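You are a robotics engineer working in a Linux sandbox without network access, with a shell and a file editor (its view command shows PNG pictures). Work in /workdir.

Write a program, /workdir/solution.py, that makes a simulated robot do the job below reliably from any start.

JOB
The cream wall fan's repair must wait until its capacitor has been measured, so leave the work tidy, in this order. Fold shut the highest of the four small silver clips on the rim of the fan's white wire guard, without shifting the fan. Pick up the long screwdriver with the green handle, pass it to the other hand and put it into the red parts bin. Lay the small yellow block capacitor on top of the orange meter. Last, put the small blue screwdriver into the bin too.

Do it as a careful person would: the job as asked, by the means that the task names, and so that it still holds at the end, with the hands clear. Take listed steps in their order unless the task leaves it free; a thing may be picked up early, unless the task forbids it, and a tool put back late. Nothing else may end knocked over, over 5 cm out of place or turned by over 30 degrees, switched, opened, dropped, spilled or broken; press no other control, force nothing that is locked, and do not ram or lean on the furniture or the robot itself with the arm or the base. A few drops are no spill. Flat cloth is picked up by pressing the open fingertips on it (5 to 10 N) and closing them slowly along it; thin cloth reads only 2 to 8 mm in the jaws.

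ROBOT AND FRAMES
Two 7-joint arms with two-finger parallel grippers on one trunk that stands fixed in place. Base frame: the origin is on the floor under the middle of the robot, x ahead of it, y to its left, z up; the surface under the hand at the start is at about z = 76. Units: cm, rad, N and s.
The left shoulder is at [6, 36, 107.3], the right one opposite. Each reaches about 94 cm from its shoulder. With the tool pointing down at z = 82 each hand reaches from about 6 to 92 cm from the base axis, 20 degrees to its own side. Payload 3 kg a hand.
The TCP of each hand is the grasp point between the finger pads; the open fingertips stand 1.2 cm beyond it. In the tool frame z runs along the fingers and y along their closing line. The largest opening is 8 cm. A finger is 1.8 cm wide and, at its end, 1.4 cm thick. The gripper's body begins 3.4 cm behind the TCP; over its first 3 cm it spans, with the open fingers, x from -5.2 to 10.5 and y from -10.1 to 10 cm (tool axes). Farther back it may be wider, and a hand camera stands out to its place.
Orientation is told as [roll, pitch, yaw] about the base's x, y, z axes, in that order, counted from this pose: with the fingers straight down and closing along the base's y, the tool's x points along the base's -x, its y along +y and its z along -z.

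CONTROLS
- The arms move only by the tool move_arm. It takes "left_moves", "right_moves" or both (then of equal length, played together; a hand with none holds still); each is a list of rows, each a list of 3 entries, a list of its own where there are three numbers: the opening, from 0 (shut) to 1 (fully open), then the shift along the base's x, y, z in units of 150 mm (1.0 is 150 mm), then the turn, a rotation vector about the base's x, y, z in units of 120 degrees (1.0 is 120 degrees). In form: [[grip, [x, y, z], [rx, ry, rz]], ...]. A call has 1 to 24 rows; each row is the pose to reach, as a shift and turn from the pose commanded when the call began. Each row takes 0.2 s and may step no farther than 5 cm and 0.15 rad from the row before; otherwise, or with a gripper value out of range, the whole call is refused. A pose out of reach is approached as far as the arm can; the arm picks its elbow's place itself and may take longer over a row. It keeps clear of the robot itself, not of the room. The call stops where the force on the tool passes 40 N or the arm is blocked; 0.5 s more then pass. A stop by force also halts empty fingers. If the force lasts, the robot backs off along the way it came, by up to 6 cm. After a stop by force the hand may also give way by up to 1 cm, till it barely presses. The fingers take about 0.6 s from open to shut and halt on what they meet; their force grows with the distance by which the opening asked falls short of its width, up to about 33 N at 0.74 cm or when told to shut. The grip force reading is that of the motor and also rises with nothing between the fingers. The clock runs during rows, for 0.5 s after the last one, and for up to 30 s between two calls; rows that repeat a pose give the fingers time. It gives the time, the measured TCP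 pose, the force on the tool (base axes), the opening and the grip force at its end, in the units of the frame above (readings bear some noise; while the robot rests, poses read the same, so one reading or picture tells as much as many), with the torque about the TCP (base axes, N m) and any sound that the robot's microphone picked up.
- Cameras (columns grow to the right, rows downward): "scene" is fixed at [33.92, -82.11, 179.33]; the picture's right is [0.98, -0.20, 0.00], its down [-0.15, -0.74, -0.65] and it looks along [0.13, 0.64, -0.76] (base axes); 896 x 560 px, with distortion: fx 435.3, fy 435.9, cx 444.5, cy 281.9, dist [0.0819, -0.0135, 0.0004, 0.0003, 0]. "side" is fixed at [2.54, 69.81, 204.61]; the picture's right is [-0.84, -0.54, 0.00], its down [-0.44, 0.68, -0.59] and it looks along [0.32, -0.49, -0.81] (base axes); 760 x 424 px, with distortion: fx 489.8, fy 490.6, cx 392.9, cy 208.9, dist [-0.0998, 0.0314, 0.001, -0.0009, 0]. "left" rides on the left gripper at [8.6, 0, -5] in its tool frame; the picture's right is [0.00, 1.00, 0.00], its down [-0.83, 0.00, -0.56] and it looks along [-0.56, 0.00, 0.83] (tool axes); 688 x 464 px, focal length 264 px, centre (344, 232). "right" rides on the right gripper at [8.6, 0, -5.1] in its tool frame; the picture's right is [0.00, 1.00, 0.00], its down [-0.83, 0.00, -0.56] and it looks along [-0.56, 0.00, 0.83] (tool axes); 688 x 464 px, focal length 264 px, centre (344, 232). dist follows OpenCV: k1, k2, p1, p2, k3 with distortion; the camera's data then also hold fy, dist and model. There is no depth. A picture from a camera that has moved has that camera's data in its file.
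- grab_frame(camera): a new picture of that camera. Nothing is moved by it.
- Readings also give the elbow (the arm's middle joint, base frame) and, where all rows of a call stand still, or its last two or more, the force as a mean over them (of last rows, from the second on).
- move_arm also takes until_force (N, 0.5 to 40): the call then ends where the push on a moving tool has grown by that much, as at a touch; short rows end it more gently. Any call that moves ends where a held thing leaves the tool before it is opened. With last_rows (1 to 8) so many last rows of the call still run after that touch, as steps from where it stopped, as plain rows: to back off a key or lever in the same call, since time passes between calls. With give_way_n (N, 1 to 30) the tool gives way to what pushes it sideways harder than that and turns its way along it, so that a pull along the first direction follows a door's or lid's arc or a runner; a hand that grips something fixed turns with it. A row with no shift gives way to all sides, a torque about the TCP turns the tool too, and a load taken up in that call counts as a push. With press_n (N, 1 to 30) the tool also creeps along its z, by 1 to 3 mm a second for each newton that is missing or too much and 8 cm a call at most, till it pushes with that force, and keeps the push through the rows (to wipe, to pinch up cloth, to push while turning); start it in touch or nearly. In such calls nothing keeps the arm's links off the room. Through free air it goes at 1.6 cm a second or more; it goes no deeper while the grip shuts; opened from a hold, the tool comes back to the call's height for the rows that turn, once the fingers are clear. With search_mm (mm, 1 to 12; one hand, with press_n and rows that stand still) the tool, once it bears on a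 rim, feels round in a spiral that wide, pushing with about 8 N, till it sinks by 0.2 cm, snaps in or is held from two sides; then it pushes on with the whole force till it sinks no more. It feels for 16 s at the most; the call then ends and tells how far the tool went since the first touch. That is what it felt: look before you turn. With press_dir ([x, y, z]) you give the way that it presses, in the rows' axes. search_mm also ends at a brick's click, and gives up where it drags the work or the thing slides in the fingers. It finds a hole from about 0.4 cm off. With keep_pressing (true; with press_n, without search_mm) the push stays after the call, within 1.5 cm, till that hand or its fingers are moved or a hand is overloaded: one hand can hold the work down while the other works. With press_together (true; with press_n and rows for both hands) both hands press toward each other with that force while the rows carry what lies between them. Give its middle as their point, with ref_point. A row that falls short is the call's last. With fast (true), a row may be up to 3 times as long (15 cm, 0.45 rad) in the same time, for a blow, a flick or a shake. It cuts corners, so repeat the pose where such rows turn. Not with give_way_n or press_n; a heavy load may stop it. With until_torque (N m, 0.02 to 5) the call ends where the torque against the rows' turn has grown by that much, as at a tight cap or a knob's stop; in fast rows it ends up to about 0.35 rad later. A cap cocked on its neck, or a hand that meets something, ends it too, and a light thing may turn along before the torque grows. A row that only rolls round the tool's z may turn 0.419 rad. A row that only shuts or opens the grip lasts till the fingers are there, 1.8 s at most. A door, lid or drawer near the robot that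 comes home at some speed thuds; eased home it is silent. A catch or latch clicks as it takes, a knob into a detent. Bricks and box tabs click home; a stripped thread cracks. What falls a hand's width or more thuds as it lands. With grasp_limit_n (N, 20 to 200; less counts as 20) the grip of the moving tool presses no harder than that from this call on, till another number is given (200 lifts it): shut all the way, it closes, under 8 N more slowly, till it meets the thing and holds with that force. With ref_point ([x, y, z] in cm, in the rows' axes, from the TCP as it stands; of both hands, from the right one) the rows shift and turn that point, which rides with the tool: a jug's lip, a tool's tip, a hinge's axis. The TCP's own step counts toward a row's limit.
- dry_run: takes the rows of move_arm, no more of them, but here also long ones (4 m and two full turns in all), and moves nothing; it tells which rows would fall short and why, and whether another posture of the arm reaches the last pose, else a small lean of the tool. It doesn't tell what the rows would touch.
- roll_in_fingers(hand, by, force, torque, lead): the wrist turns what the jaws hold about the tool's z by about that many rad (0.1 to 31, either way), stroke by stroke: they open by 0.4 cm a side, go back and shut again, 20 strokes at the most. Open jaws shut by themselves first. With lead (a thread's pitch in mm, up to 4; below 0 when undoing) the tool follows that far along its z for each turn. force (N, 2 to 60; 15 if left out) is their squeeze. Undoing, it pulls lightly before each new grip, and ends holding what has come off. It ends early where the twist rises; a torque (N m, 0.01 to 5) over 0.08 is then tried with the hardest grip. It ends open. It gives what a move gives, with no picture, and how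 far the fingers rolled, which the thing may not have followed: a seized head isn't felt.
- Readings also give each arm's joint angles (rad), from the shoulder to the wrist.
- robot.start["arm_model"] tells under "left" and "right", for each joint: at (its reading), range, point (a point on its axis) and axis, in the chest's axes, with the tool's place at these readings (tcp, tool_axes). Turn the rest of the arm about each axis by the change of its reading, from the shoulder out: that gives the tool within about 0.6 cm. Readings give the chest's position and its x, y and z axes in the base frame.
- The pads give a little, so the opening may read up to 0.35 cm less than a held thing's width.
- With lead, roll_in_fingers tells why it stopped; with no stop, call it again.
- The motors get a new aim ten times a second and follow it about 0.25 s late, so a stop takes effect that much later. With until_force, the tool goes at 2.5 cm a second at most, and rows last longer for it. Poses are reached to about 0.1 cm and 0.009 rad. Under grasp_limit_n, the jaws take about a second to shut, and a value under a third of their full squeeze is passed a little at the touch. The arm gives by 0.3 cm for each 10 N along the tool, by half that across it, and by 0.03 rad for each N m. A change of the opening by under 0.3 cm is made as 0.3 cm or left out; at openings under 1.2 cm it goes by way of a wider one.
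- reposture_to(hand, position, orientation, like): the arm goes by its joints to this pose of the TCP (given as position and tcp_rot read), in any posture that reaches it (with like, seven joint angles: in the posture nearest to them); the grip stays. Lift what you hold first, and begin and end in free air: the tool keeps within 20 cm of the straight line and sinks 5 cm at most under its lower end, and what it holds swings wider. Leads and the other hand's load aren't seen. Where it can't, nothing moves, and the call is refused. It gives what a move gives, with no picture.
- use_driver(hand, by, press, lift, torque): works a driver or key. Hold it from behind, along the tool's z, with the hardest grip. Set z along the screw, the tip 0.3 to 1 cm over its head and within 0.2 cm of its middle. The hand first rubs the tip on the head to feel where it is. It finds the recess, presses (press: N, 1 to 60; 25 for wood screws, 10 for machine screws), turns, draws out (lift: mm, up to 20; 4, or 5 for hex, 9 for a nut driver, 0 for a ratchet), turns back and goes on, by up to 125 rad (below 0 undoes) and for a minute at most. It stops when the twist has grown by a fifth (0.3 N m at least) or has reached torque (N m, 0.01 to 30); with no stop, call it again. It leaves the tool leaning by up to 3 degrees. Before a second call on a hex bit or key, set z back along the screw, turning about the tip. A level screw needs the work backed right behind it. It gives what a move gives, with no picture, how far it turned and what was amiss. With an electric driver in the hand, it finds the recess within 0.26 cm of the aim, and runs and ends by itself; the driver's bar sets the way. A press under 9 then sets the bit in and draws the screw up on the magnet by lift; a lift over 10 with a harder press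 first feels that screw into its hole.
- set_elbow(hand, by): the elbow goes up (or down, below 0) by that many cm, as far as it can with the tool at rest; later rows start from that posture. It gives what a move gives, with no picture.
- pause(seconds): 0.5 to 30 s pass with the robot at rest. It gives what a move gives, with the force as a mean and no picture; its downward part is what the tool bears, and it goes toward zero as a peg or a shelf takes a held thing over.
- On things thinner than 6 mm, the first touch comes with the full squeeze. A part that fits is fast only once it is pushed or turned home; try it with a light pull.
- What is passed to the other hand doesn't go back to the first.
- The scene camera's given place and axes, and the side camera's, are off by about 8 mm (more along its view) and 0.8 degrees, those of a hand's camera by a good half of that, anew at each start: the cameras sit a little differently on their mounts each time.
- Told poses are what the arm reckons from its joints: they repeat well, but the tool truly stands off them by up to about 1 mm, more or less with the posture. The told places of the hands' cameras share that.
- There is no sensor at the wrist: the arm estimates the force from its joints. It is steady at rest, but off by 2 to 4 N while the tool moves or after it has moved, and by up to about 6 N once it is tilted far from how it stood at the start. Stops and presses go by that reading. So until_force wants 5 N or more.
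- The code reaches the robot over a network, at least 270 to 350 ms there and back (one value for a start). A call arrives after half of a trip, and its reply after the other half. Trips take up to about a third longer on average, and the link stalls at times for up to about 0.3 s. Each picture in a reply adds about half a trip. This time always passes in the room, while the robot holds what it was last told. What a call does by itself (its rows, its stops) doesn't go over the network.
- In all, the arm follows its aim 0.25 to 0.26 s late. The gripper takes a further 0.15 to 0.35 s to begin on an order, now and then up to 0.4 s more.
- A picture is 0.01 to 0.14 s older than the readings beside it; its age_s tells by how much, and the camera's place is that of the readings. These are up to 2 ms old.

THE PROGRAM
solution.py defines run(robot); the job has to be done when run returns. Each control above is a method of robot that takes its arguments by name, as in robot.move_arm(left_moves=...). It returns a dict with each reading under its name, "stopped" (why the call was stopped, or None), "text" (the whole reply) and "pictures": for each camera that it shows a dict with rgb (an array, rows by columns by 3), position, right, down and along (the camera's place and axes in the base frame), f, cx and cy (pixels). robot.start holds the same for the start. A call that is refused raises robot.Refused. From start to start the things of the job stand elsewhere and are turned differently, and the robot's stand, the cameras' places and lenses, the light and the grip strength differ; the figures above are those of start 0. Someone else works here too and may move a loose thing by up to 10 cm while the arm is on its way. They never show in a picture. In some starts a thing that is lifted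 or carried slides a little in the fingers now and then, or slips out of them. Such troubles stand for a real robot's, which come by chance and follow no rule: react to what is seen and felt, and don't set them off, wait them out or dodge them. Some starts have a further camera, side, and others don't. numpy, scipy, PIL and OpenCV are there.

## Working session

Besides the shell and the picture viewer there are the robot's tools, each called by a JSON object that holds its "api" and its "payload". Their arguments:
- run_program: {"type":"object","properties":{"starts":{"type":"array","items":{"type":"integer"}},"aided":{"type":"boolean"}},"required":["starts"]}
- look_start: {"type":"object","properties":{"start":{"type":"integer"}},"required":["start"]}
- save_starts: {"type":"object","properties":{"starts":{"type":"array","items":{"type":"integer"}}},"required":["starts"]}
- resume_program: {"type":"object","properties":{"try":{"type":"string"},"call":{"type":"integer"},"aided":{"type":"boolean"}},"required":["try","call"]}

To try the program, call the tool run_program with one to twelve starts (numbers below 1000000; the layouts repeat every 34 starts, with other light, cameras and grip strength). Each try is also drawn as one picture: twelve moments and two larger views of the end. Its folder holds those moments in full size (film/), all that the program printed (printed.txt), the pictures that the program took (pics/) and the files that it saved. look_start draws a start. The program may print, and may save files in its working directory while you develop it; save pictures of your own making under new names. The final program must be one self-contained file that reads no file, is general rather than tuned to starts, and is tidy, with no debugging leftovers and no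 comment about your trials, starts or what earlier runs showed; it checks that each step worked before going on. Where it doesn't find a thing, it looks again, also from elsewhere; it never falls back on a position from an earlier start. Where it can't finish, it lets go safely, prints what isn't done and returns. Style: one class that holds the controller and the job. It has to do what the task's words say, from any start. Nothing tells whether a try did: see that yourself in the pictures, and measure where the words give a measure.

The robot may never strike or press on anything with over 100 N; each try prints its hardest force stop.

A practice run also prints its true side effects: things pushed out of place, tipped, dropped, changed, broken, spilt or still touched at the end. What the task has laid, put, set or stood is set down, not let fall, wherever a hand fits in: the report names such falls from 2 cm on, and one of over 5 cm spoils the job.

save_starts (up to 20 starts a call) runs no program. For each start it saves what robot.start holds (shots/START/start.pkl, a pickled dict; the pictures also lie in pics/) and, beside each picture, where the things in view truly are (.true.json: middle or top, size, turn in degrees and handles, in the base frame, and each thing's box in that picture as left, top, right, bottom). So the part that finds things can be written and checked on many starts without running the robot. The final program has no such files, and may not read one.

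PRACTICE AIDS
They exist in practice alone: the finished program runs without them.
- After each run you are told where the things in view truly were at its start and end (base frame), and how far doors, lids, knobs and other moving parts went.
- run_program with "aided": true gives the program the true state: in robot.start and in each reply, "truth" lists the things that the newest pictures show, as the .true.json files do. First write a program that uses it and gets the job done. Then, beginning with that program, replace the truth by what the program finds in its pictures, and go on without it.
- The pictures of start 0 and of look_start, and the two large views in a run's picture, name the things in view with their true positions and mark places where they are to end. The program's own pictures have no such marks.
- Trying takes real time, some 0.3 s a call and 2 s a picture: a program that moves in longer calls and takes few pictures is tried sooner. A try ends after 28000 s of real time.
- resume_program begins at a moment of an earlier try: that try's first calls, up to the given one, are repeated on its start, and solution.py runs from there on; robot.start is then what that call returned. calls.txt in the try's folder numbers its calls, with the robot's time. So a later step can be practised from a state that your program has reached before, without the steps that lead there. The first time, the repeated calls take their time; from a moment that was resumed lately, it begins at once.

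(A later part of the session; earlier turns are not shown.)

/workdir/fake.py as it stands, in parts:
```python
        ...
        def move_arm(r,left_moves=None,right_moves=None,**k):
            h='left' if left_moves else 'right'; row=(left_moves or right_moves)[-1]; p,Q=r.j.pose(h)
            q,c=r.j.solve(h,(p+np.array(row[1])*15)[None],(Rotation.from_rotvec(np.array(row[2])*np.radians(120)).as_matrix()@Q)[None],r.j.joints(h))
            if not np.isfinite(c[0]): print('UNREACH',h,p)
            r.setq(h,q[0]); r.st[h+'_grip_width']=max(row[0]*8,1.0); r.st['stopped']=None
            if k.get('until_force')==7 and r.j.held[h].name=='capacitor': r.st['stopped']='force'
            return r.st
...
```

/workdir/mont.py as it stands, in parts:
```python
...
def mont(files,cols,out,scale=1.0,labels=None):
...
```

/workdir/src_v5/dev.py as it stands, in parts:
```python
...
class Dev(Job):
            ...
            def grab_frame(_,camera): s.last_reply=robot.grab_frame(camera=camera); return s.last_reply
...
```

{"api": "run_program", "payload": {"starts": [171,173,175,177,179,181,183,185,187,189,191,199]}}

```text
start 171: the program ran to its end; ended at 403 s after 161 calls; force stops 0; side effects: none; picture: runs/041_start171/film.png
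truly, at the start (base frame, cm): upper loop-side guard clip middle [83.3, 37.6, 106.0], turned to 80.0 degrees (shut 0.0, open 80.0); green screwdriver middle [88.2, -15.3, 77.4], turned 11.0 degrees; odds bin middle [43.9, -10.3, 82.2], turned -17.0 degrees; old capacitor middle [50.3, 12.4, 76.9], turned -33.0 degrees; capacitor meter middle [40.2, 25.3, 78.3], turned -53.0 degrees; small blue screwdriver middle [34.2, -39.7, 76.8], turned -24.0 degrees
truly, at the end (base frame, cm): upper loop-side guard clip middle [84.2, 37.9, 106.3], turned to 0.1 degrees (shut 0.0, open 80.0); green screwdriver middle [45.1, -10.3, 77.6], turned -106.0 degrees; odds bin middle [43.9, -10.3, 82.2], turned -17.0 degrees; old capacitor middle [40.4, 25.7, 80.5], turned 127.0 degrees; capacitor meter middle [40.2, 25.3, 78.3], turned -53.0 degrees; small blue screwdriver middle [41.6, -12.1, 77.7], turned -13.0 degrees
truly, parts that move: upper loop-side guard clip turns from 0 (shut) to 80 (open) degrees: 80 at the start, 0.1 to 80 on the way, 0.1 at the end; pliers handle turns from 0 (shut) to 32 (open) degrees: 0.2 at the start, 0.2 to 0.2 on the way, 0.2 at the end; meter test key slides from 0 (shut) to 2 (open) mm: -0 at the start, -0 to -0 on the way, -0 at the end; fan head turns from 0 (shut) to 35 (open) degrees: 0.1 at the start, 0.1 to 0.1 on the way, 0.1 at the end; fan rotor turns from 0 (shut) to 360 (open) degrees: -0 at the start, -0.1 to -0 on the way, -0.1 at the end; fan tilt joint turns from 0 (shut) to 25 (open) degrees: -0 at the start, -0 to -0 on the way, -0 at the end; meter needle turns from 0 (shut) to 90 (open) degrees: 0 at the start, 0 to 0 on the way, 0 at the end; upper neck-side guard clip turns from 0 (shut) to 80 (open) degrees: 80 at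 the start, 80 to 80 on the way, 80 at the end
Trying to put the blue screwdriver in the bin: the blue is not where it was seen.
All done.

start 173: the program ran to its end; ended at 384 s after 151 calls; force stops 0; side effects: none; picture: runs/041_start173/film.png
truly, at the start (base frame, cm): upper loop-side guard clip middle [78.3, 32.6, 106.0], turned to 80.0 degrees (shut 0.0, open 80.0); green screwdriver middle [83.2, -20.3, 77.4], turned 11.0 degrees; odds bin middle [38.8, -17.0, 82.2], turned 27.0 degrees; old capacitor middle [28.9, 3.6, 76.9], turned 47.0 degrees; capacitor meter middle [32.0, 15.0, 78.3], turned 108.0 degrees; small blue screwdriver middle [44.5, -37.2, 76.8], turned 4.0 degrees
truly, at the end (base frame, cm): green screwdriver middle [39.2, -17.0, 77.6], turned 115.0 degrees; odds bin middle [38.8, -17.0, 82.2], turned 27.0 degrees; old capacitor middle [31.5, 14.8, 81.1], turned 121.0 degrees; capacitor meter middle [32.0, 15.0, 78.3], turned 108.0 degrees; small blue screwdriver middle [38.6, -19.8, 78.4], turned 31.0 degrees
truly, parts that move: upper loop-side guard clip turns from 0 (shut) to 80 (open) degrees: 80 at the start, 0.1 to 80 on the way, 0.1 at the end; fan head turns from 0 (shut) to 35 (open) degrees: 0.1 at the start, 0.1 to 0.1 on the way, 0.1 at the end; pliers handle turns from 0 (shut) to 32 (open) degrees: 0.2 at the start, 0.2 to 0.2 on the way, 0.2 at the end; meter test key slides from 0 (shut) to 2 (open) mm: -0 at the start, -0 to -0 on the way, -0 at the end; meter needle turns from 0 (shut) to 90 (open) degrees: 0 at the start, 0 to 0 on the way, 0 at the end; fan rotor turns from 0 (shut) to 360 (open) degrees: -0 at the start, -0.1 to -0 on the way, -0.1 at the end; fan tilt joint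 turns from 0 (shut) to 25 (open) degrees: -0 at the start, -0 to -0 on the way, -0 at the end; upper neck-side guard clip turns from 0 (shut) to 80 (open) degrees: 80 at the start, 80 to 80 on the way, 80 at the end
All done.

start 175: the program ran to its end; ended at 401 s after 158 calls; force stops 0; side effects: none; picture: runs/041_start175/film.png
truly, at the start (base frame, cm): upper loop-side guard clip middle [88.3, 32.6, 106.0], turned to 80.0 degrees (shut 0.0, open 80.0); green screwdriver middle [93.2, -20.3, 77.4], turned 11.0 degrees; odds bin middle [43.0, -17.9, 82.2], turned 27.0 degrees; old capacitor middle [53.6, 3.6, 76.9], turned 40.0 degrees; capacitor meter middle [44.7, 21.6, 78.3], turned 156.0 degrees; small blue screwdriver middle [36.6, -39.5, 76.8], turned -90.0 degrees; meter test key middle [47.7, 28.2, 79.8], slid to -0.0 (shut 0.0, open 0.2)
truly, at the end (base frame, cm): green screwdriver middle [43.6, -19.3, 77.6], turned 116.0 degrees; odds bin middle [42.9, -17.8, 82.2], turned 27.0 degrees; old capacitor middle [45.0, 21.1, 80.5], turned -24.0 degrees; capacitor meter middle [44.7, 21.6, 78.3], turned 156.0 degrees; small blue screwdriver middle [42.1, -21.0, 78.3], turned 31.0 degrees
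truly, parts that move: upper loop-side guard clip turns from 0 (shut) to 80 (open) degrees: 80 at the start, 0.1 to 80 on the way, 0.1 at the end; meter test key slides from 0 (shut) to 2 (open) mm: -0 at the start, -0 to -0 on the way, -0 at the end; fan head turns from 0 (shut) to 35 (open) degrees: 0.1 at the start, 0.1 to 0.1 on the way, 0.1 at the end; meter needle turns from 0 (shut) to 90 (open) degrees: 0 at the start, 0 to 0 on the way, 0 at the end; fan rotor turns from 0 (shut) to 360 (open) degrees: -0 at the start, -0.1 to -0 on the way, -0.1 at the end; fan tilt joint turns from 0 (shut) to 25 (open) degrees: -0 at the start, -0 to -0 on the way, -0 at the end; upper neck-side guard clip turns from 0 (shut) to 80 (open) degrees: 80 at the start, 80 to 80 on the way, 80 at the end; fan speed knob turns from 0 (shut) to 135 (open) degrees: 0 at the start, 0 to 0 on the way, 0 at the end
Trying to pass the green screwdriver over and put it in the bin: the green left the left hand.
All done.

start 177: the program ran to its end; ended at 378 s after 149 calls; force stops 0; side effects: green screwdriver was let fall 4 cm into its place; picture: runs/041_start177/film.png
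truly, at the start (base frame, cm): upper loop-side guard clip middle [73.3, 32.6, 106.0], turned to 80.0 degrees (shut 0.0, open 80.0); green screwdriver middle [78.2, -20.3, 77.4], turned 11.0 degrees; odds bin middle [31.8, -18.2, 82.2], turned 100.0 degrees; old capacitor middle [23.9, 4.7, 76.9], turned 72.0 degrees; capacitor meter middle [41.6, 31.0, 78.3], turned 64.0 degrees; small blue screwdriver middle [37.9, -44.7, 76.8], turned 143.0 degrees
truly, at the end (base frame, cm): green screwdriver middle [31.6, -18.0, 77.4], turned 12.0 degrees; odds bin middle [31.8, -18.2, 82.2], turned 100.0 degrees; old capacitor middle [41.2, 30.7, 80.5], turned -117.0 degrees; capacitor meter middle [41.6, 31.0, 78.3], turned 64.0 degrees; small blue screwdriver middle [34.6, -20.4, 77.6], turned -77.0 degrees
truly, parts that move: upper loop-side guard clip turns from 0 (shut) to 80 (open) degrees: 80 at the start, 0.1 to 80 on the way, 0.1 at the end; fan head turns from 0 (shut) to 35 (open) degrees: 0.1 at the start, 0.1 to 0.1 on the way, 0.1 at the end; fan rotor turns from 0 (shut) to 360 (open) degrees: -0 at the start, -0 to -0 on the way, -0 at the end; fan tilt joint turns from 0 (shut) to 25 (open) degrees: -0 at the start, -0 to -0 on the way, -0 at the end; pliers handle turns from 0 (shut) to 32 (open) degrees: 0.2 at the start, 0.2 to 0.2 on the way, 0.2 at the end; meter test key slides from 0 (shut) to 2 (open) mm: -0 at the start, -0 to -0 on the way, -0 at the end; meter needle turns from 0 (shut) to 90 (open) degrees: 0 at the start, 0 to 0 on the way, 0 at the end; upper neck-side guard clip turns from 0 (shut) to 80 (open) degrees: 80 at the start, 80 to 80 on the way, 80 at the end
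All done.

start 179: the program ran to its end; ended at 389 s after 150 calls; force stops 0; side effects: none; picture: runs/041_start179/film.png
truly, at the start (base frame, cm): upper loop-side guard clip middle [83.3, 27.6, 106.0], turned to 80.0 degrees (shut 0.0, open 80.0); green screwdriver middle [88.2, -25.3, 77.4], turned 11.0 degrees; odds bin middle [37.0, -32.2, 82.2], turned 14.0 degrees; old capacitor middle [38.5, -11.8, 76.9], turned -51.0 degrees; capacitor meter middle [49.2, 20.2, 78.3], turned -17.0 degrees; small blue screwdriver middle [53.8, -21.7, 76.8], turned 59.0 degrees
truly, at the end (base frame, cm): upper loop-side guard clip middle [84.3, 27.9, 106.3], turned to 0.1 degrees (shut 0.0, open 80.0); green screwdriver middle [37.2, -32.6, 77.6], turned 104.0 degrees; odds bin middle [37.0, -32.2, 82.2], turned 14.0 degrees; old capacitor middle [49.5, 20.4, 80.5], turned -16.0 degrees; capacitor meter middle [49.2, 20.2, 78.3], turned -17.0 degrees; small blue screwdriver middle [35.8, -35.1, 78.3], turned 16.0 degrees
truly, parts that move: upper loop-side guard clip turns from 0 (shut) to 80 (open) degrees: 80 at the start, 0.1 to 80 on the way, 0.1 at the end; meter test key slides from 0 (shut) to 2 (open) mm: -0 at the start, -0 to -0 on the way, -0 at the end; fan head turns from 0 (shut) to 35 (open) degrees: 0.1 at the start, 0.1 to 0.1 on the way, 0.1 at the end; fan rotor turns from 0 (shut) to 360 (open) degrees: -0 at the start, -0 to -0 on the way, -0 at the end; meter needle turns from 0 (shut) to 90 (open) degrees: 0 at the start, 0 to 0 on the way, 0 at the end; fan tilt joint turns from 0 (shut) to 25 (open) degrees: -0 at the start, -0 to -0 on the way, -0 at the end; upper neck-side guard clip turns from 0 (shut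) to 80 (open) degrees: 80 at the start, 80 to 80 on the way, 80 at the end; fan speed knob turns from 0 (shut) to 135 (open) degrees: 0 at the start, 0 to 0 on the way, 0 at the end
All done.

start 181: the program ran to its end; ended at 376 s after 150 calls; force stops 0; side effects: none; picture: runs/041_start181/film.png
truly, at the start (base frame, cm): upper loop-side guard clip middle [78.3, 32.6, 106.0], turned to 80.0 degrees (shut 0.0, open 80.0); green screwdriver middle [83.2, -20.3, 77.4], turned 11.0 degrees; odds bin middle [34.2, -2.3, 82.2], turned 107.0 degrees; old capacitor middle [26.3, 14.0, 76.9], turned 152.0 degrees; capacitor meter middle [40.9, 29.1, 78.3], turned 161.0 degrees; small blue screwdriver middle [44.5, -34.9, 76.8], turned 54.0 degrees
truly, at the end (base frame, cm): upper loop-side guard clip middle [79.3, 32.9, 106.3], turned to -0.0 degrees (shut 0.0, open 80.0); green screwdriver middle [34.5, -2.2, 77.6], turned -164.0 degrees; odds bin middle [34.2, -2.3, 82.2], turned 107.0 degrees; old capacitor middle [40.6, 28.8, 80.5], turned 161.0 degrees; capacitor meter middle [40.9, 29.1, 78.3], turned 161.0 degrees; small blue screwdriver middle [36.9, -3.2, 78.4], turned 113.0 degrees
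truly, parts that move: upper loop-side guard clip turns from 0 (shut) to 80 (open) degrees: 80 at the start, -0 to 80 on the way, -0 at the end; fan head turns from 0 (shut) to 35 (open) degrees: 0.1 at the start, 0.1 to 0.1 on the way, 0.1 at the end; pliers handle turns from 0 (shut) to 32 (open) degrees: 0.2 at the start, 0.2 to 0.2 on the way, 0.2 at the end; meter test key slides from 0 (shut) to 2 (open) mm: -0 at the start, -0 to -0 on the way, -0 at the end; fan rotor turns from 0 (shut) to 360 (open) degrees: -0 at the start, -0.1 to -0 on the way, -0.1 at the end; fan tilt joint turns from 0 (shut) to 25 (open) degrees: -0 at the start, -0 to -0 on the way, 0 at the end; meter needle turns from 0 (shut) to 90 (open) degrees: 0 at the start, 0 to 0 on the way, 0 at the end; upper neck-side guard clip turns from 0 (shut) to 80 (open) degrees: 80 at the start, 80 to 80 on the way, 80 at the end
All done.

start 183: the program ran to its end; ended at 375 s after 158 calls; force stops 0; side effects: none; picture: runs/041_start183/film.png
truly, at the start (base frame, cm): upper loop-side guard clip middle [88.3, 32.6, 106.0], turned to 80.0 degrees (shut 0.0, open 80.0); green screwdriver middle [93.2, -20.3, 77.4], turned 11.0 degrees; odds bin middle [45.3, -13.3, 82.2], turned -157.0 degrees; old capacitor middle [39.2, 23.9, 76.9], turned -17.0 degrees; capacitor meter middle [45.5, 37.7, 78.3], turned 44.0 degrees; small blue screwdriver middle [36.0, -39.8, 76.8], turned -88.0 degrees
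truly, at the end (base frame, cm): upper loop-side guard clip middle [89.2, 32.9, 106.3], turned to 0.1 degrees (shut 0.0, open 80.0); green screwdriver middle [44.9, -13.0, 77.6], turned -68.0 degrees; odds bin middle [45.3, -13.3, 82.2], turned -157.0 degrees; old capacitor middle [41.5, 33.6, 80.5], turned 45.0 degrees; capacitor meter middle [41.7, 33.6, 78.3], turned 44.0 degrees; small blue screwdriver middle [42.3, -12.2, 78.3], turned 20.0 degrees
truly, parts that move: upper loop-side guard clip turns from 0 (shut) to 80 (open) degrees: 80 at the start, 0.1 to 80 on the way, 0.1 at the end; meter test key slides from 0 (shut) to 2 (open) mm: -0 at the start, -0 to -0 on the way, -0 at the end; fan head turns from 0 (shut) to 35 (open) degrees: 0.1 at the start, 0.1 to 0.1 on the way, 0.1 at the end; meter needle turns from 0 (shut) to 90 (open) degrees: 0 at the start, 0 to 0 on the way, 0 at the end; fan rotor turns from 0 (shut) to 360 (open) degrees: -0 at the start, -0.1 to -0 on the way, -0.1 at the end; fan tilt joint turns from 0 (shut) to 25 (open) degrees: -0 at the start, -0 to -0 on the way, -0 at the end; upper neck-side guard clip turns from 0 (shut) to 80 (open) degrees: 80 at the start, 80 to 80 on the way, 80 at the end; fan speed knob turns from 0 (shut) to 135 (open) degrees: 0 at the start, 0 to 0 on the way, 0 at the end
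All done.

start 185: the program ran to its end; ended at 459 s after 181 calls; force stops 0; side effects: none; picture: runs/041_start185/film.png
truly, at the start (base frame, cm): upper loop-side guard clip middle [78.3, 32.6, 106.0], turned to 80.0 degrees (shut 0.0, open 80.0); green screwdriver middle [83.2, -20.3, 77.4], turned 11.0 degrees; odds bin middle [43.0, -21.0, 82.2], turned -5.0 degrees; old capacitor middle [25.7, 6.2, 76.9], turned -146.0 degrees; capacitor meter middle [30.6, 29.0, 78.3], turned 38.0 degrees; small blue screwdriver middle [29.8, -25.0, 76.8], turned -62.0 degrees
truly, at the end (base frame, cm): upper loop-side guard clip middle [79.3, 32.9, 106.3], turned to 0.1 degrees (shut 0.0, open 80.0); green screwdriver middle [40.7, -19.2, 77.6], turned -93.0 degrees; odds bin middle [43.0, -21.1, 82.2], turned -5.0 degrees; old capacitor middle [29.9, 29.1, 80.5], turned -143.0 degrees; capacitor meter middle [30.6, 29.0, 78.3], turned 38.0 degrees; small blue screwdriver middle [40.4, -23.6, 78.6], turned -8.0 degrees
truly, parts that move: upper loop-side guard clip turns from 0 (shut) to 80 (open) degrees: 80 at the start, 0.1 to 80 on the way, 0.1 at the end; fan head turns from 0 (shut) to 35 (open) degrees: 0.1 at the start, 0.1 to 0.1 on the way, 0.1 at the end; pliers handle turns from 0 (shut) to 32 (open) degrees: 0.2 at the start, 0.2 to 0.2 on the way, 0.2 at the end; meter test key slides from 0 (shut) to 2 (open) mm: -0 at the start, -0 to -0 on the way, -0 at the end; meter needle turns from 0 (shut) to 90 (open) degrees: 0 at the start, 0 to 0 on the way, 0 at the end; fan rotor turns from 0 (shut) to 360 (open) degrees: -0 at the start, -0 to -0 on the way, -0 at the end; fan tilt joint turns from 0 (shut) to 25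 (open) degrees: -0 at the start, -0 to -0 on the way, -0 at the end; upper neck-side guard clip turns from 0 (shut) to 80 (open) degrees: 80 at the start, 80 to 80 on the way, 80 at the end
Trying to pass the green screwdriver over and put it in the bin: the green left the left hand.
Trying to put the blue screwdriver in the bin: the blue left the left hand.
All done.

start 187: the program ran to its end; ended at 480 s after 193 calls; force stops 0; side effects: none; picture: runs/041_start187/film.png
truly, at the start (base frame, cm): upper loop-side guard clip middle [78.3, 27.6, 106.0], turned to 80.0 degrees (shut 0.0, open 80.0); green screwdriver middle [83.2, -25.3, 77.4], turned 11.0 degrees; odds bin middle [33.3, -16.2, 82.2], turned -154.0 degrees; old capacitor middle [27.9, 7.4, 76.9], turned 159.0 degrees; capacitor meter middle [42.0, 27.5, 78.3], turned 178.0 degrees; small blue screwdriver middle [44.3, -39.4, 76.8], turned 42.0 degrees
truly, at the end (base frame, cm): upper loop-side guard clip middle [79.2, 27.9, 106.3], turned to 0.1 degrees (shut 0.0, open 80.0); green screwdriver middle [30.3, -18.4, 77.4], turned 119.0 degrees; odds bin middle [33.1, -15.9, 82.2], turned -154.0 degrees; old capacitor middle [41.7, 27.2, 80.5], turned 179.0 degrees; capacitor meter middle [42.0, 27.5, 78.3], turned 178.0 degrees; small blue screwdriver middle [29.6, -14.4, 78.8], turned 27.0 degrees
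truly, parts that move: upper loop-side guard clip turns from 0 (shut) to 80 (open) degrees: 80 at the start, 0.1 to 80 on the way, 0.1 at the end; fan head turns from 0 (shut) to 35 (open) degrees: 0.1 at the start, 0.1 to 0.1 on the way, 0.1 at the end; pliers handle turns from 0 (shut) to 32 (open) degrees: 0.2 at the start, 0.2 to 0.5 on the way, 0.5 at the end; meter test key slides from 0 (shut) to 2 (open) mm: -0 at the start, -0 to -0 on the way, -0 at the end; fan rotor turns from 0 (shut) to 360 (open) degrees: -0 at the start, -0.1 to -0 on the way, -0.1 at the end; fan tilt joint turns from 0 (shut) to 25 (open) degrees: -0 at the start, -0 to -0 on the way, -0 at the end; meter needle turns from 0 (shut) to 90 (open) degrees: 0 at the start, 0 to 0 on the way, 0 at the end; upper neck-side guard clip turns from 0 (shut) to 80 (open) degrees: 80 at the start, 80 to 80 on the way, 80 at the end
Trying to pass the green screwdriver over and put it in the bin: the green left the left hand.
Trying to pass the green screwdriver over and put it in the bin: the green had to be moved into the open first.
Trying to pass the green screwdriver over and put it in the bin: the green left the left hand.
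All done.

start 189: the program ran to its end; ended at 379 s after 150 calls; force stops 0; side effects: none; picture: runs/041_start189/film.png
truly, at the start (base frame, cm): upper loop-side guard clip middle [78.3, 32.6, 106.0], turned to 80.0 degrees (shut 0.0, open 80.0); green screwdriver middle [83.2, -20.3, 77.4], turned 11.0 degrees; odds bin middle [37.0, -15.0, 82.2], turned 0.0 degrees; old capacitor middle [47.3, -8.7, 76.9], turned -106.0 degrees; capacitor meter middle [40.5, 10.4, 78.3], turned 0.0 degrees; small blue screwdriver middle [35.5, -34.6, 76.8], turned 43.0 degrees
truly, at the end (base frame, cm): upper loop-side guard clip middle [79.3, 32.9, 106.3], turned to 0.1 degrees (shut 0.0, open 80.0); green screwdriver middle [37.1, -14.5, 77.6], turned -90.0 degrees; odds bin middle [37.0, -15.0, 82.2], turned 0.0 degrees; old capacitor middle [40.4, 10.7, 80.8], turned -9.0 degrees; capacitor meter middle [40.5, 10.5, 78.3], turned 0.0 degrees; small blue screwdriver middle [35.0, -17.7, 77.7], turned 8.0 degrees
truly, parts that move: upper loop-side guard clip turns from 0 (shut) to 80 (open) degrees: 80 at the start, 0.1 to 80 on the way, 0.1 at the end; fan head turns from 0 (shut) to 35 (open) degrees: 0.1 at the start, 0.1 to 0.1 on the way, 0.1 at the end; meter test key slides from 0 (shut) to 2 (open) mm: -0 at the start, -0 to -0 on the way, -0 at the end; pliers handle turns from 0 (shut) to 32 (open) degrees: 0.2 at the start, 0.2 to 0.2 on the way, 0.2 at the end; fan rotor turns from 0 (shut) to 360 (open) degrees: -0 at the start, -0.1 to -0 on the way, -0.1 at the end; fan tilt joint turns from 0 (shut) to 25 (open) degrees: -0 at the start, -0 to -0 on the way, -0 at the end; meter needle turns from 0 (shut) to 90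 (open) degrees: 0 at the start, 0 to 0 on the way, 0 at the end; fan speed knob turns from 0 (shut) to 135 (open) degrees: 0 at the start, 0 to 0 on the way, 0 at the end
All done.

start 191: the program ran to its end; ended at 370 s after 149 calls; force stops 0; side effects: none; picture: runs/041_start191/film.png
truly, at the start (base frame, cm): upper loop-side guard clip middle [83.3, 27.6, 106.0], turned to 80.0 degrees (shut 0.0, open 80.0); green screwdriver middle [88.2, -25.3, 77.4], turned 11.0 degrees; odds bin middle [39.7, -22.8, 82.2], turned 92.0 degrees; old capacitor middle [47.9, -2.5, 76.9], turned -33.0 degrees; capacitor meter middle [36.2, 19.3, 78.3], turned 18.0 degrees; small blue screwdriver middle [33.1, -47.9, 76.8], turned -119.0 degrees; meter test key middle [38.4, 12.4, 79.8], slid to -0.0 (shut 0.0, open 0.2)
truly, at the end (base frame, cm): upper loop-side guard clip middle [84.2, 27.9, 106.3], turned to 0.1 degrees (shut 0.0, open 80.0); green screwdriver middle [38.9, -22.9, 77.6], turned 1.0 degrees; odds bin middle [39.7, -22.8, 82.2], turned 92.0 degrees; old capacitor middle [36.5, 19.6, 80.5], turned 18.0 degrees; capacitor meter middle [36.2, 19.3, 78.3], turned 18.0 degrees; small blue screwdriver middle [42.0, -25.0, 77.7], turned 101.0 degrees
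truly, parts that move: upper loop-side guard clip turns from 0 (shut) to 80 (open) degrees: 80 at the start, 0.1 to 80 on the way, 0.1 at the end; meter test key slides from 0 (shut) to 2 (open) mm: -0 at the start, -0 to -0 on the way, -0 at the end; fan head turns from 0 (shut) to 35 (open) degrees: 0.1 at the start, 0.1 to 0.1 on the way, 0.1 at the end; fan rotor turns from 0 (shut) to 360 (open) degrees: -0 at the start, -0.1 to -0 on the way, -0.1 at the end; meter needle turns from 0 (shut) to 90 (open) degrees: 0 at the start, 0 to 0 on the way, 0 at the end; fan tilt joint turns from 0 (shut) to 25 (open) degrees: -0 at the start, -0 to -0 on the way, -0 at the end; upper neck-side guard clip turns from 0 (shut) to 80 (open) degrees: 80 at the start, 80 to 80 on the way, 80 at the end; lower neck-side guard clip turns from 0 (shut) to 80 (open) degrees: 80 at the start, 80 to 80 on the way, 80 at the end
All done.

start 199: the program ran to its end; ended at 352 s after 141 calls; force stops 0; side effects: none; picture: runs/041_start199/film.png
truly, at the start (base frame, cm): upper loop-side guard clip middle [93.3, 37.7, 106.0], turned to 80.0 degrees (shut 0.0, open 80.0); green screwdriver middle [98.2, -15.2, 77.4], turned 11.0 degrees; odds bin middle [54.1, -17.5, 82.2], turned -91.0 degrees; old capacitor middle [48.1, 9.6, 76.9], turned 81.0 degrees; capacitor meter middle [47.6, 27.5, 78.3], turned -16.0 degrees; small blue screwdriver middle [46.6, -37.8, 76.8], turned 98.0 degrees
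truly, at the end (base frame, cm): green screwdriver middle [54.2, -17.5, 77.6], turned 178.0 degrees; odds bin middle [54.1, -17.5, 82.2], turned -91.0 degrees; old capacitor middle [47.3, 27.9, 80.5], turned 165.0 degrees; capacitor meter middle [47.6, 27.5, 78.3], turned -16.0 degrees; small blue screwdriver middle [51.8, -19.5, 77.8], turned 83.0 degrees
truly, parts that move: upper loop-side guard clip turns from 0 (shut) to 80 (open) degrees: 80 at the start, 0.1 to 80 on the way, 0.1 at the end; meter test key slides from 0 (shut) to 2 (open) mm: -0 at the start, -0 to -0 on the way, -0 at the end; fan head turns from 0 (shut) to 35 (open) degrees: 0.1 at the start, 0.1 to 0.1 on the way, 0.1 at the end; meter needle turns from 0 (shut) to 90 (open) degrees: 0 at the start, 0 to 0 on the way, 0 at the end; fan rotor turns from 0 (shut) to 360 (open) degrees: -0 at the start, -0.1 to -0 on the way, -0.1 at the end; fan tilt joint turns from 0 (shut) to 25 (open) degrees: -0 at the start, -0 to -0 on the way, -0 at the end; upper neck-side guard clip turns from 0 (shut) to 80 (open) degrees: 80 at the start, 80 to 80 on the way, 80 at the end; fan speed knob turns from 0 (shut) to 135 (open) degrees: 0 at the start, 0 to 0 on the way, 0 at the end
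All done.
```

```bash
cd /workdir && ls runs/041_start177 runs/041_start177/pics | head -80; sed -n 1,200p runs/041_start177/calls.txt | cut -c1-220 | sed -n 70,105p
```

```text
runs/041_start177:
calls.txt
film
film.png
pics
printed.txt
solution.py

runs/041_start177/pics:
000_left.json
000_left.png
000_right.json
000_right.png
000_scene.json
000_scene.png
000_side.json
000_side.png
001_left.json
001_left.png
002_right.json
002_right.png
006_left.json
006_left.png
009_left.json
009_left.png
013_right.json
013_right.png
016_right.json
016_right.png
019_right.json
019_right.png
021_right.json
021_right.png
024_right.json
024_right.png
026_right.json
026_right.png
029_right.json
029_right.png
033_left.json
033_left.png
036_left.json
036_left.png
038_left.json
038_left.png
041_left.json
041_left.png
043_left.json
043_left.png
046_left.json
046_left.png
049_left.json
049_left.png
051_left.json
051_left.png
054_left.json
054_left.png
067_right.json
067_right.png
070_right.json
070_right.png
072_right.json
072_right.png
077_right.json
077_right.png
080_right.json
080_right.png
092_right.json
092_right.png
093_left.json
093_left.png
104_left.json
104_left.png
105_left.json
105_left.png
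114_left.json
114_left.png
117_left.json
117_left.png
122_right.json
70 194.2 s move_arm
71 194.5 s grab_frame
72 195.1 s grab_frame
73 200.2 s move_arm
74 202.4 s move_arm
75 204.1 s move_arm
76 205.5 s move_arm
77 207.0 s move_arm
78 211.9 s reposture_to
79 213.4 s move_arm
80 218.7 s move_arm
81 219.1 s grab_frame
82 219.8 s grab_frame
83 225.7 s move_arm
84 228.4 s move_arm
85 230.4 s move_arm
86 232.5 s move_arm
87 234.5 s move_arm
88 236.8 s reposture_to
89 238.8 s move_arm
90 239.1 s grab_frame
91 243.2 s reposture_to
92 243.6 s grab_frame
93 247.0 s reposture_to
94 250.4 s reposture_to
95 253.2 s reposture_to
96 254.9 s move_arm
97 255.2 s grab_frame
98 262.1 s reposture_to
99 265.5 s reposture_to
100 268.4 s reposture_to
101 271.3 s reposture_to
102 271.7 s grab_frame
103 273.6 s move_arm
104 278.4 s move_arm
105 280.9 s move_arm
```

```bash
cd /workdir && ls runs/041_start177/pics | grep png | tr '\n' ' '; echo; cat runs/041_start177/calls.txt | sed -n 55,130p | tr '\n' ';'; ls runs/041_start177/film; cat mont.py
```

```text
000_left.png 000_right.png 000_scene.png 000_side.png 001_left.png 002_right.png 006_left.png 009_left.png 013_right.png 016_right.png 019_right.png 021_right.png 024_right.png 026_right.png 029_right.png 033_left.png 036_left.png 038_left.png 041_left.png 043_left.png 046_left.png 049_left.png 051_left.png 054_left.png 067_right.png 070_right.png 072_right.png 077_right.png 080_right.png 092_right.png 093_left.png 104_left.png 105_left.png 114_left.png 117_left.png 122_right.png 128_left.png 133_left.png 141_left.png 152_left.png 155_right.png 157_right.png 159_right.png 164_right.png 171_right.png 180_right.png 
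55 151.4 s grab_frame;56 153.3 s move_arm;57 158.2 s move_arm;58 160.6 s move_arm;59 161.0 s grab_frame;60 163.1 s move_arm;61 165.4 s move_arm;62 165.7 s grab_frame;63 171.6 s move_arm;64 177.2 s move_arm;65 182.8 s move_arm;66 185.5 s move_arm;67 186.8 s move_arm;68 189.4 s reposture_to;69 192.3 s reposture_to;70 194.2 s move_arm;71 194.5 s grab_frame;72 195.1 s grab_frame;73 200.2 s move_arm;74 202.4 s move_arm;75 204.1 s move_arm;76 205.5 s move_arm;77 207.0 s move_arm;78 211.9 s reposture_to;79 213.4 s move_arm;80 218.7 s move_arm;81 219.1 s grab_frame;82 219.8 s grab_frame;83 225.7 s move_arm;84 228.4 s move_arm;85 230.4 s move_arm;86 232.5 s move_arm;87 234.5 s move_arm;88 236.8 s reposture_to;89 238.8 s move_arm;90 239.1 s grab_frame;91 243.2 s reposture_to;92 243.6 s grab_frame;93 247.0 s reposture_to;94 250.4 s reposture_to;95 253.2 s reposture_to;96 254.9 s move_arm;97 255.2 s grab_frame;98 262.1 s reposture_to;99 265.5 s reposture_to;100 268.4 s reposture_to;101 271.3 s reposture_to;102 271.7 s grab_frame;103 273.6 s move_arm;104 278.4 s move_arm;105 280.9 s move_arm;106 281.2 s grab_frame;107 283.3 s move_arm;108 285.5 s move_arm;109 287.0 s move_arm;110 292.6 s move_arm;111 295.3 s move_arm;112 296.3 s move_arm;113 296.7 s grab_frame;114 299.2 s move_arm;115 301.5 s move_arm;116 302.6 s move_arm;117 304.0 s move_arm;118 305.2 s move_arm;119 306.5 s move_arm;120 308.2 s move_arm;121 310.2 s reposture_to;122 312.1 s move_arm;123 312.4 s grab_frame;124 315.9 s reposture_to;125 321.1 s reposture_to;126 321.5 s grab_frame;127 325.0 s reposture_to;128 325.4 s grab_frame;129 328.4 s reposture_to;130 328.7 s grab_frame;00_0s.png
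01_19s.png
02_36s.png
03_60s.png
04_109s.png
05_130s.png
06_158s.png
07_194s.png
08_230s.png
09_278s.png
10_329s.png
11_378s.png
import sys,cv2,numpy as np
def mont(files,cols,out,scale=1.0,labels=None):
    ims=[cv2.imread(f) if isinstance(f,str) else f for f in files]
    ims=[cv2.resize(i,None,fx=scale,fy=scale,interpolation=cv2.INTER_AREA if scale<1 else cv2.INTER_CUBIC) for i in ims]
    h=max(i.shape[0] for i in ims);w=max(i.shape[1] for i in ims)
    rows=(len(ims)+cols-1)//cols
    M=np.zeros((rows*h,cols*w,3),np.uint8)
    for k,i in enumerate(ims):
        r,c=divmod(k,cols);M[r*h:r*h+i.shape[0],c*w:c*w+i.shape[1]]=i
        if labels: cv2.putText(M,str(labels[k]),(c*w+4,r*h+16),0,0.55,(0,255,255),2)
    cv2.imwrite(out,M)
```

View /workdir/runs/041_start177/film.png

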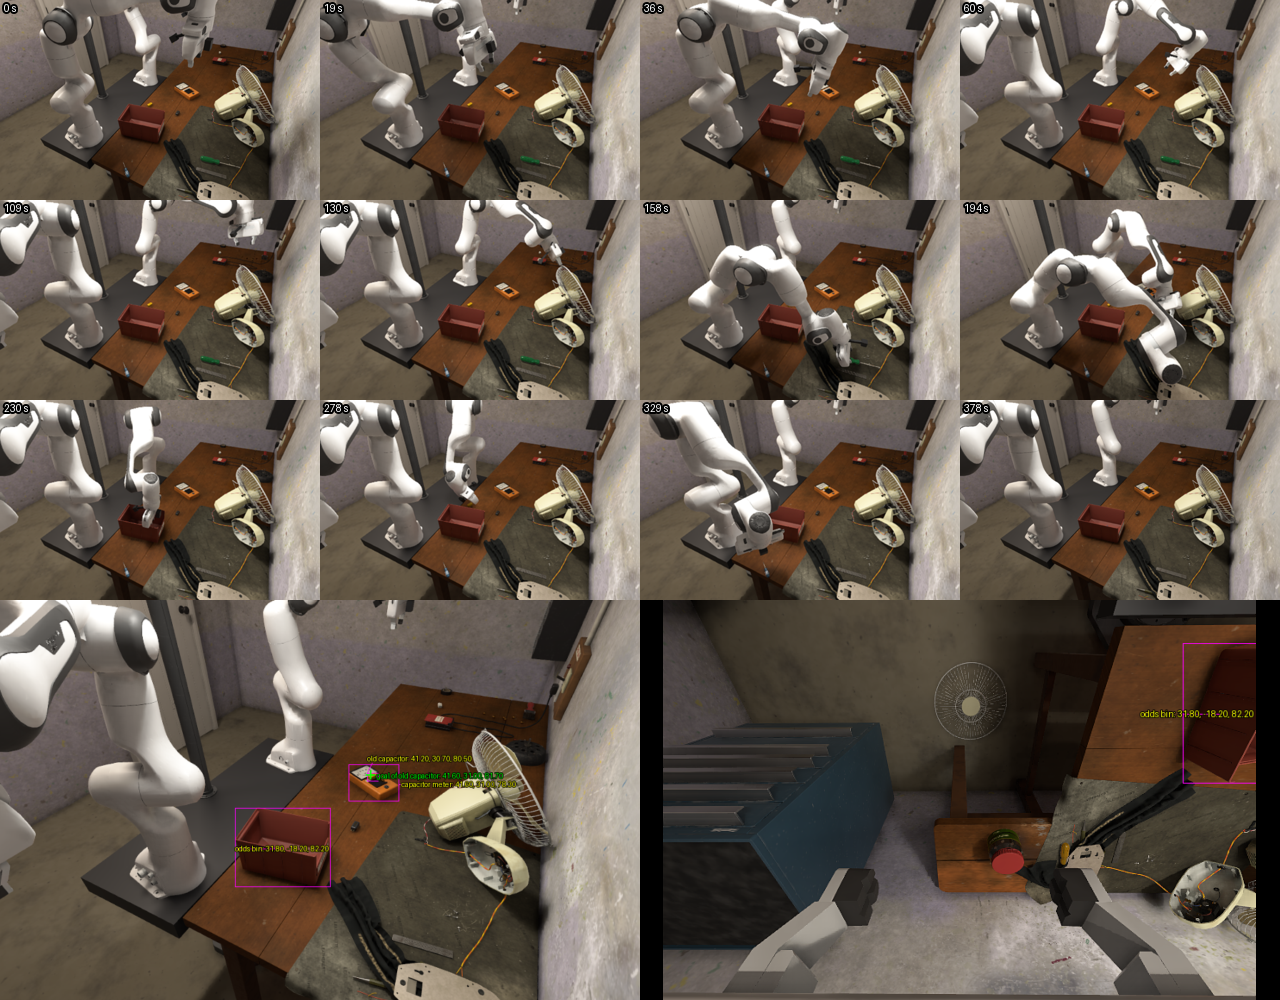

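```bash
cd /workdir && python3 -c "
from mont import mont
p='runs/041_start177/pics/'
f=['092_right','093_left','104_left','105_left','114_left','117_left']
mont([p+x+'.png' for x in f],3,'v/a.png',0.8,f)"
cat > solution.py <<'E'
def run(robot):
    s=robot.start
    print({k:v for k,v in s.items() if k.startswith('left') or k in('stopped','clock')})
    r=robot.grab_frame(camera='left')
    for t in r.get('truth') or []:
        if 'green' in t['name'] or 'bin' in t['name']: print(t)
    robot.grab_frame(camera='scene')
E
```

```text
(no output)
```

View /workdir/v/a.png

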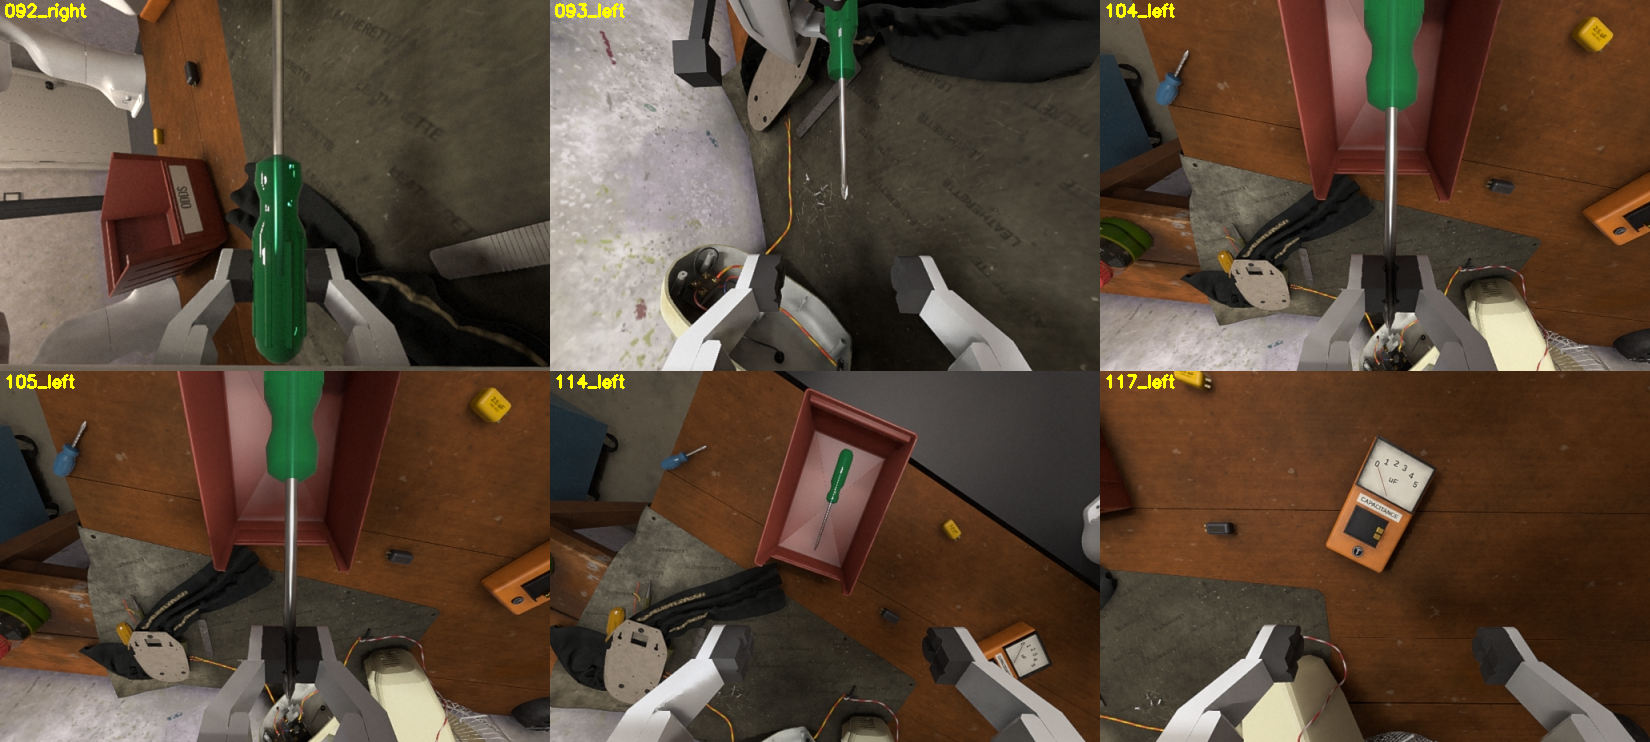

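{"api": "resume_program", "payload": {"try": "041_start177", "call": 84, "aided": true}}

```text
start 177: the program ran to its end; ended at 230 s after 2 calls; force stops 0; side effects: green screwdriver is still touched; picture: runs/042_start177/film.png
truly, at the start (base frame, cm): upper loop-side guard clip middle [73.3, 32.6, 106.0], turned to 80.0 degrees (shut 0.0, open 80.0); green screwdriver middle [78.2, -20.3, 77.4], turned 11.0 degrees; odds bin middle [31.8, -18.2, 82.2], turned 100.0 degrees; old capacitor middle [23.9, 4.7, 76.9], turned 72.0 degrees; capacitor meter middle [41.6, 31.0, 78.3], turned 64.0 degrees; small blue screwdriver middle [37.9, -44.7, 76.8], turned 143.0 degrees
truly, at the end (base frame, cm): green screwdriver middle [31.2, -18.4, 82.0], turned 10.0 degrees; odds bin middle [31.8, -18.2, 82.2], turned 100.0 degrees; old capacitor middle [23.9, 4.7, 76.9], turned 72.0 degrees; capacitor meter middle [41.6, 31.0, 78.3], turned 64.0 degrees; small blue screwdriver middle [37.9, -44.7, 76.8], turned 143.0 degrees; new black capacitor middle [45.0, 4.6, 76.9], turned -90.0 degrees; taped splice middle [66.4, 9.3, 76.5], turned -90.0 degrees; drift punch middle [68.0, -40.9, 76.8], turned -168.0 degrees; flat file middle [75.5, -27.2, 76.4], turned 9.0 degrees; red wire offcut middle [69.4, -43.4, 76.3]; long black cloth middle [75.8, -36.9, 77.3], its own corners [[81.2, -45.9, 76.5], [87.8, -59.3, 76.0], [54.2, -16.2, 76.2], [47.1, -21.4, 76.1]], 48% lying open
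truly, parts that move: upper loop-side guard clip turns from 0 (shut) to 80 (open) degrees: 80 at the start, 0.1 to 80 on the way, 0.1 at the end; fan head turns from 0 (shut) to 35 (open) degrees: 0.1 at the start, 0.1 to 0.1 on the way, 0.1 at the end; fan rotor turns from 0 (shut) to 360 (open) degrees: -0 at the start, -0 to -0 on the way, -0 at the end; fan tilt joint turns from 0 (shut) to 25 (open) degrees: -0 at the start, -0 to -0 on the way, -0 at the end; pliers handle turns from 0 (shut) to 32 (open) degrees: 0.2 at the start, 0.2 to 0.2 on the way, 0.2 at the end; meter test key slides from 0 (shut) to 2 (open) mm: -0 at the start, -0 to -0 on the way, -0 at the end; upper neck-side guard clip turns from 0 (shut) to 80 (open) degrees: 80 at the start, 80 to 80 on the way, 80 at the end; lower neck-side guard clip turns from 0 (shut) to 80 (open) degrees: 80 at the start, 80 to 80 on the way, 80 at the end
{'stopped': None, 'clock': 228.4, 'left_position': [37.48, -17.24, 85.94], 'left_tcp_rot': [-0.007, 0.015, 0.18], 'left_wrist_force': [0.4, 0.6, 3.6], 'left_moment': [-0.14, 0.42, 0.1], 'left_grip_width': 0.45, 'left_finger_force': 42.0, 'left_joint angles': [1.236, 0.508, -0.208, 1.955, 0.185, 0.695, 1.091], 'left_elbow': [15.0, 15.41, 130.99], "left joints allow a turn about the tool's z of": [5.411, -1.396]}
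{'name': 'green screwdriver', 'centre': [31.3, -18.4, 82.0], 'size': [18.8, 2.4, 2.4], 'yaw': 10.0, 'tilt': 90, 'foot_top_z': [76.4, 87.6]}
{'name': 'odds bin', 'centre': [31.8, -18.2, 82.2], 'size': [15.0, 23.5, 12.5], 'yaw': 100.0, 'tilt': 0, 'foot_top_z': [76.0, 88.5], 'handles': [[43.1, -16.1, 82.5]]}
```

```bash
cd /workdir && cat > solution.py <<'E'
DOWN=0.0
def show(robot,tag):
    r=robot.grab_frame(camera='left')
    print(tag,r['left_position'],r['left_wrist_force'],r['left_moment'],r['left_grip_width'],[(t['centre'],t['foot_top_z']) for t in r.get('truth') or [] if 'green' in t['name']])
def run(robot):
    show(robot,'before')
    if DOWN:
        robot.move_arm(left_moves=[[0,[0,0,-DOWN/15],[0,0,0]]],until_force=7); show(robot,'down')
    g=2.05/8
    r=robot.move_arm(left_moves=[[g,[0,0,0],[0,0,0]]]*2); print(r['text'][-200:]); show(robot,'open')
    robot.move_arm(left_moves=[[g,[0,0,k*1.5/15],[0,0,0]] for k in range(1,11)]); show(robot,'up')
E
```

```text
(no output)
```

{"api": "resume_program", "payload": {"try": "041_start177", "call": 84, "aided": true}}

```text
start 177: the program crashed; ended at 229 s after 1 calls; force stops 0; side effects: green screwdriver is still touched; picture: runs/043_start177/film.png
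truly, at the start (base frame, cm): upper loop-side guard clip middle [73.3, 32.6, 106.0], turned to 80.0 degrees (shut 0.0, open 80.0); green screwdriver middle [78.2, -20.3, 77.4], turned 11.0 degrees; odds bin middle [31.8, -18.2, 82.2], turned 100.0 degrees; old capacitor middle [23.9, 4.7, 76.9], turned 72.0 degrees; capacitor meter middle [41.6, 31.0, 78.3], turned 64.0 degrees; small blue screwdriver middle [37.9, -44.7, 76.8], turned 143.0 degrees
truly, at the end (base frame, cm): green screwdriver middle [31.2, -18.4, 82.0], turned 10.0 degrees; odds bin middle [31.8, -18.2, 82.2], turned 100.0 degrees; old capacitor middle [23.9, 4.7, 76.9], turned 72.0 degrees; capacitor meter middle [41.6, 31.0, 78.3], turned 64.0 degrees; small blue screwdriver middle [37.9, -44.7, 76.8], turned 143.0 degrees; new black capacitor middle [45.0, 4.6, 76.9], turned -90.0 degrees; taped splice middle [66.4, 9.3, 76.5], turned -90.0 degrees; drift punch middle [68.0, -40.9, 76.8], turned -168.0 degrees; flat file middle [75.5, -27.2, 76.4], turned 9.0 degrees; red wire offcut middle [69.4, -43.4, 76.3]; long black cloth middle [75.8, -36.9, 77.3], its own corners [[81.2, -45.9, 76.5], [87.8, -59.3, 76.0], [54.2, -16.2, 76.2], [47.1, -21.4, 76.1]], 48% lying open
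truly, parts that move: upper loop-side guard clip turns from 0 (shut) to 80 (open) degrees: 80 at the start, 80 to 80 on the way, 80 at the end
Traceback (most recent call last):
  File "solution.py", line 6, in run
    show(robot,'before')
    ~~~~^^^^^^^^^^^^^^^^
  File "solution.py", line 4, in show
    print(tag,r['left_position'],r['left_wrist_force'],r['left_moment'],r['left_grip_width'],[(t['centre'],t['foot_top_z']) for t in r.get('truth') or [] if 'green' in t['name']])
              ~^^^^^^^^^^^^^^^^^
KeyError: 'left_position'
```

```bash
cd /workdir && cat > solution.py <<'E'
DOWN=0.0
def show(robot,tag,m):
    r=robot.grab_frame(camera='left')
    print(tag,m['left_position'],m['left_wrist_force'],m['left_moment'],m['left_grip_width'],m['stopped'],[(t['centre'],t['foot_top_z']) for t in r.get('truth') or [] if 'green' in t['name']])
def run(robot):
    if DOWN:
        show(robot,'down',robot.move_arm(left_moves=[[0,[0,0,-DOWN/15],[0,0,0]]],until_force=7))
    g=2.05/8
    r=robot.move_arm(left_moves=[[g,[0,0,0],[0,0,0]]]*2); print(r['text'][-200:]); show(robot,'open',r)
    show(robot,'up',robot.move_arm(left_moves=[[g,[0,0,k*1.5/15],[0,0,0]] for k in range(1,11)]))
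E
```

```text
(no output)
```

{"api": "resume_program", "payload": {"try": "041_start177", "call": 84, "aided": true}}

```text
start 177: the program ran to its end; ended at 234 s after 4 calls; force stops 0; side effects: green screwdriver was let fall 4 cm into its place; picture: runs/044_start177/film.png
truly, at the start (base frame, cm): upper loop-side guard clip middle [73.3, 32.6, 106.0], turned to 80.0 degrees (shut 0.0, open 80.0); green screwdriver middle [78.2, -20.3, 77.4], turned 11.0 degrees; odds bin middle [31.8, -18.2, 82.2], turned 100.0 degrees; old capacitor middle [23.9, 4.7, 76.9], turned 72.0 degrees; capacitor meter middle [41.6, 31.0, 78.3], turned 64.0 degrees; small blue screwdriver middle [37.9, -44.7, 76.8], turned 143.0 degrees
truly, at the end (base frame, cm): green screwdriver middle [31.6, -18.0, 77.6], turned 12.0 degrees; odds bin middle [31.8, -18.2, 82.2], turned 100.0 degrees; old capacitor middle [23.9, 4.7, 76.9], turned 72.0 degrees; capacitor meter middle [41.6, 31.0, 78.3], turned 64.0 degrees; small blue screwdriver middle [37.9, -44.7, 76.8], turned 143.0 degrees; new black capacitor middle [45.0, 4.6, 76.9], turned -90.0 degrees
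truly, parts that move: upper loop-side guard clip turns from 0 (shut) to 80 (open) degrees: 80 at the start, 80 to 80 on the way, 80 at the end
right_elbow: [6.31, -36.5, 140.01]
left joints allow a turn about the tool's z of: [5.411, -1.396]
chest position: [-0.01, -0.02, 107.3]
chest axes: [[1.0, 0.0, 0.0], [0.0, 1.0, 0.0], [0.0, 0.0, 1.0]]
open [37.47, -17.25, 85.93] [-1.0, 0.3, -0.2] [0.05, -0.15, 0.15] 2.04 None [([31.6, -18.0, 77.6], [76.4, 78.8])]
up [37.45, -17.2, 100.76] [-1.0, -0.1, -1.4] [0.15, 0.06, 0.14] 2.04 None [([31.6, -18.0, 77.6], [76.4, 78.8])]
```

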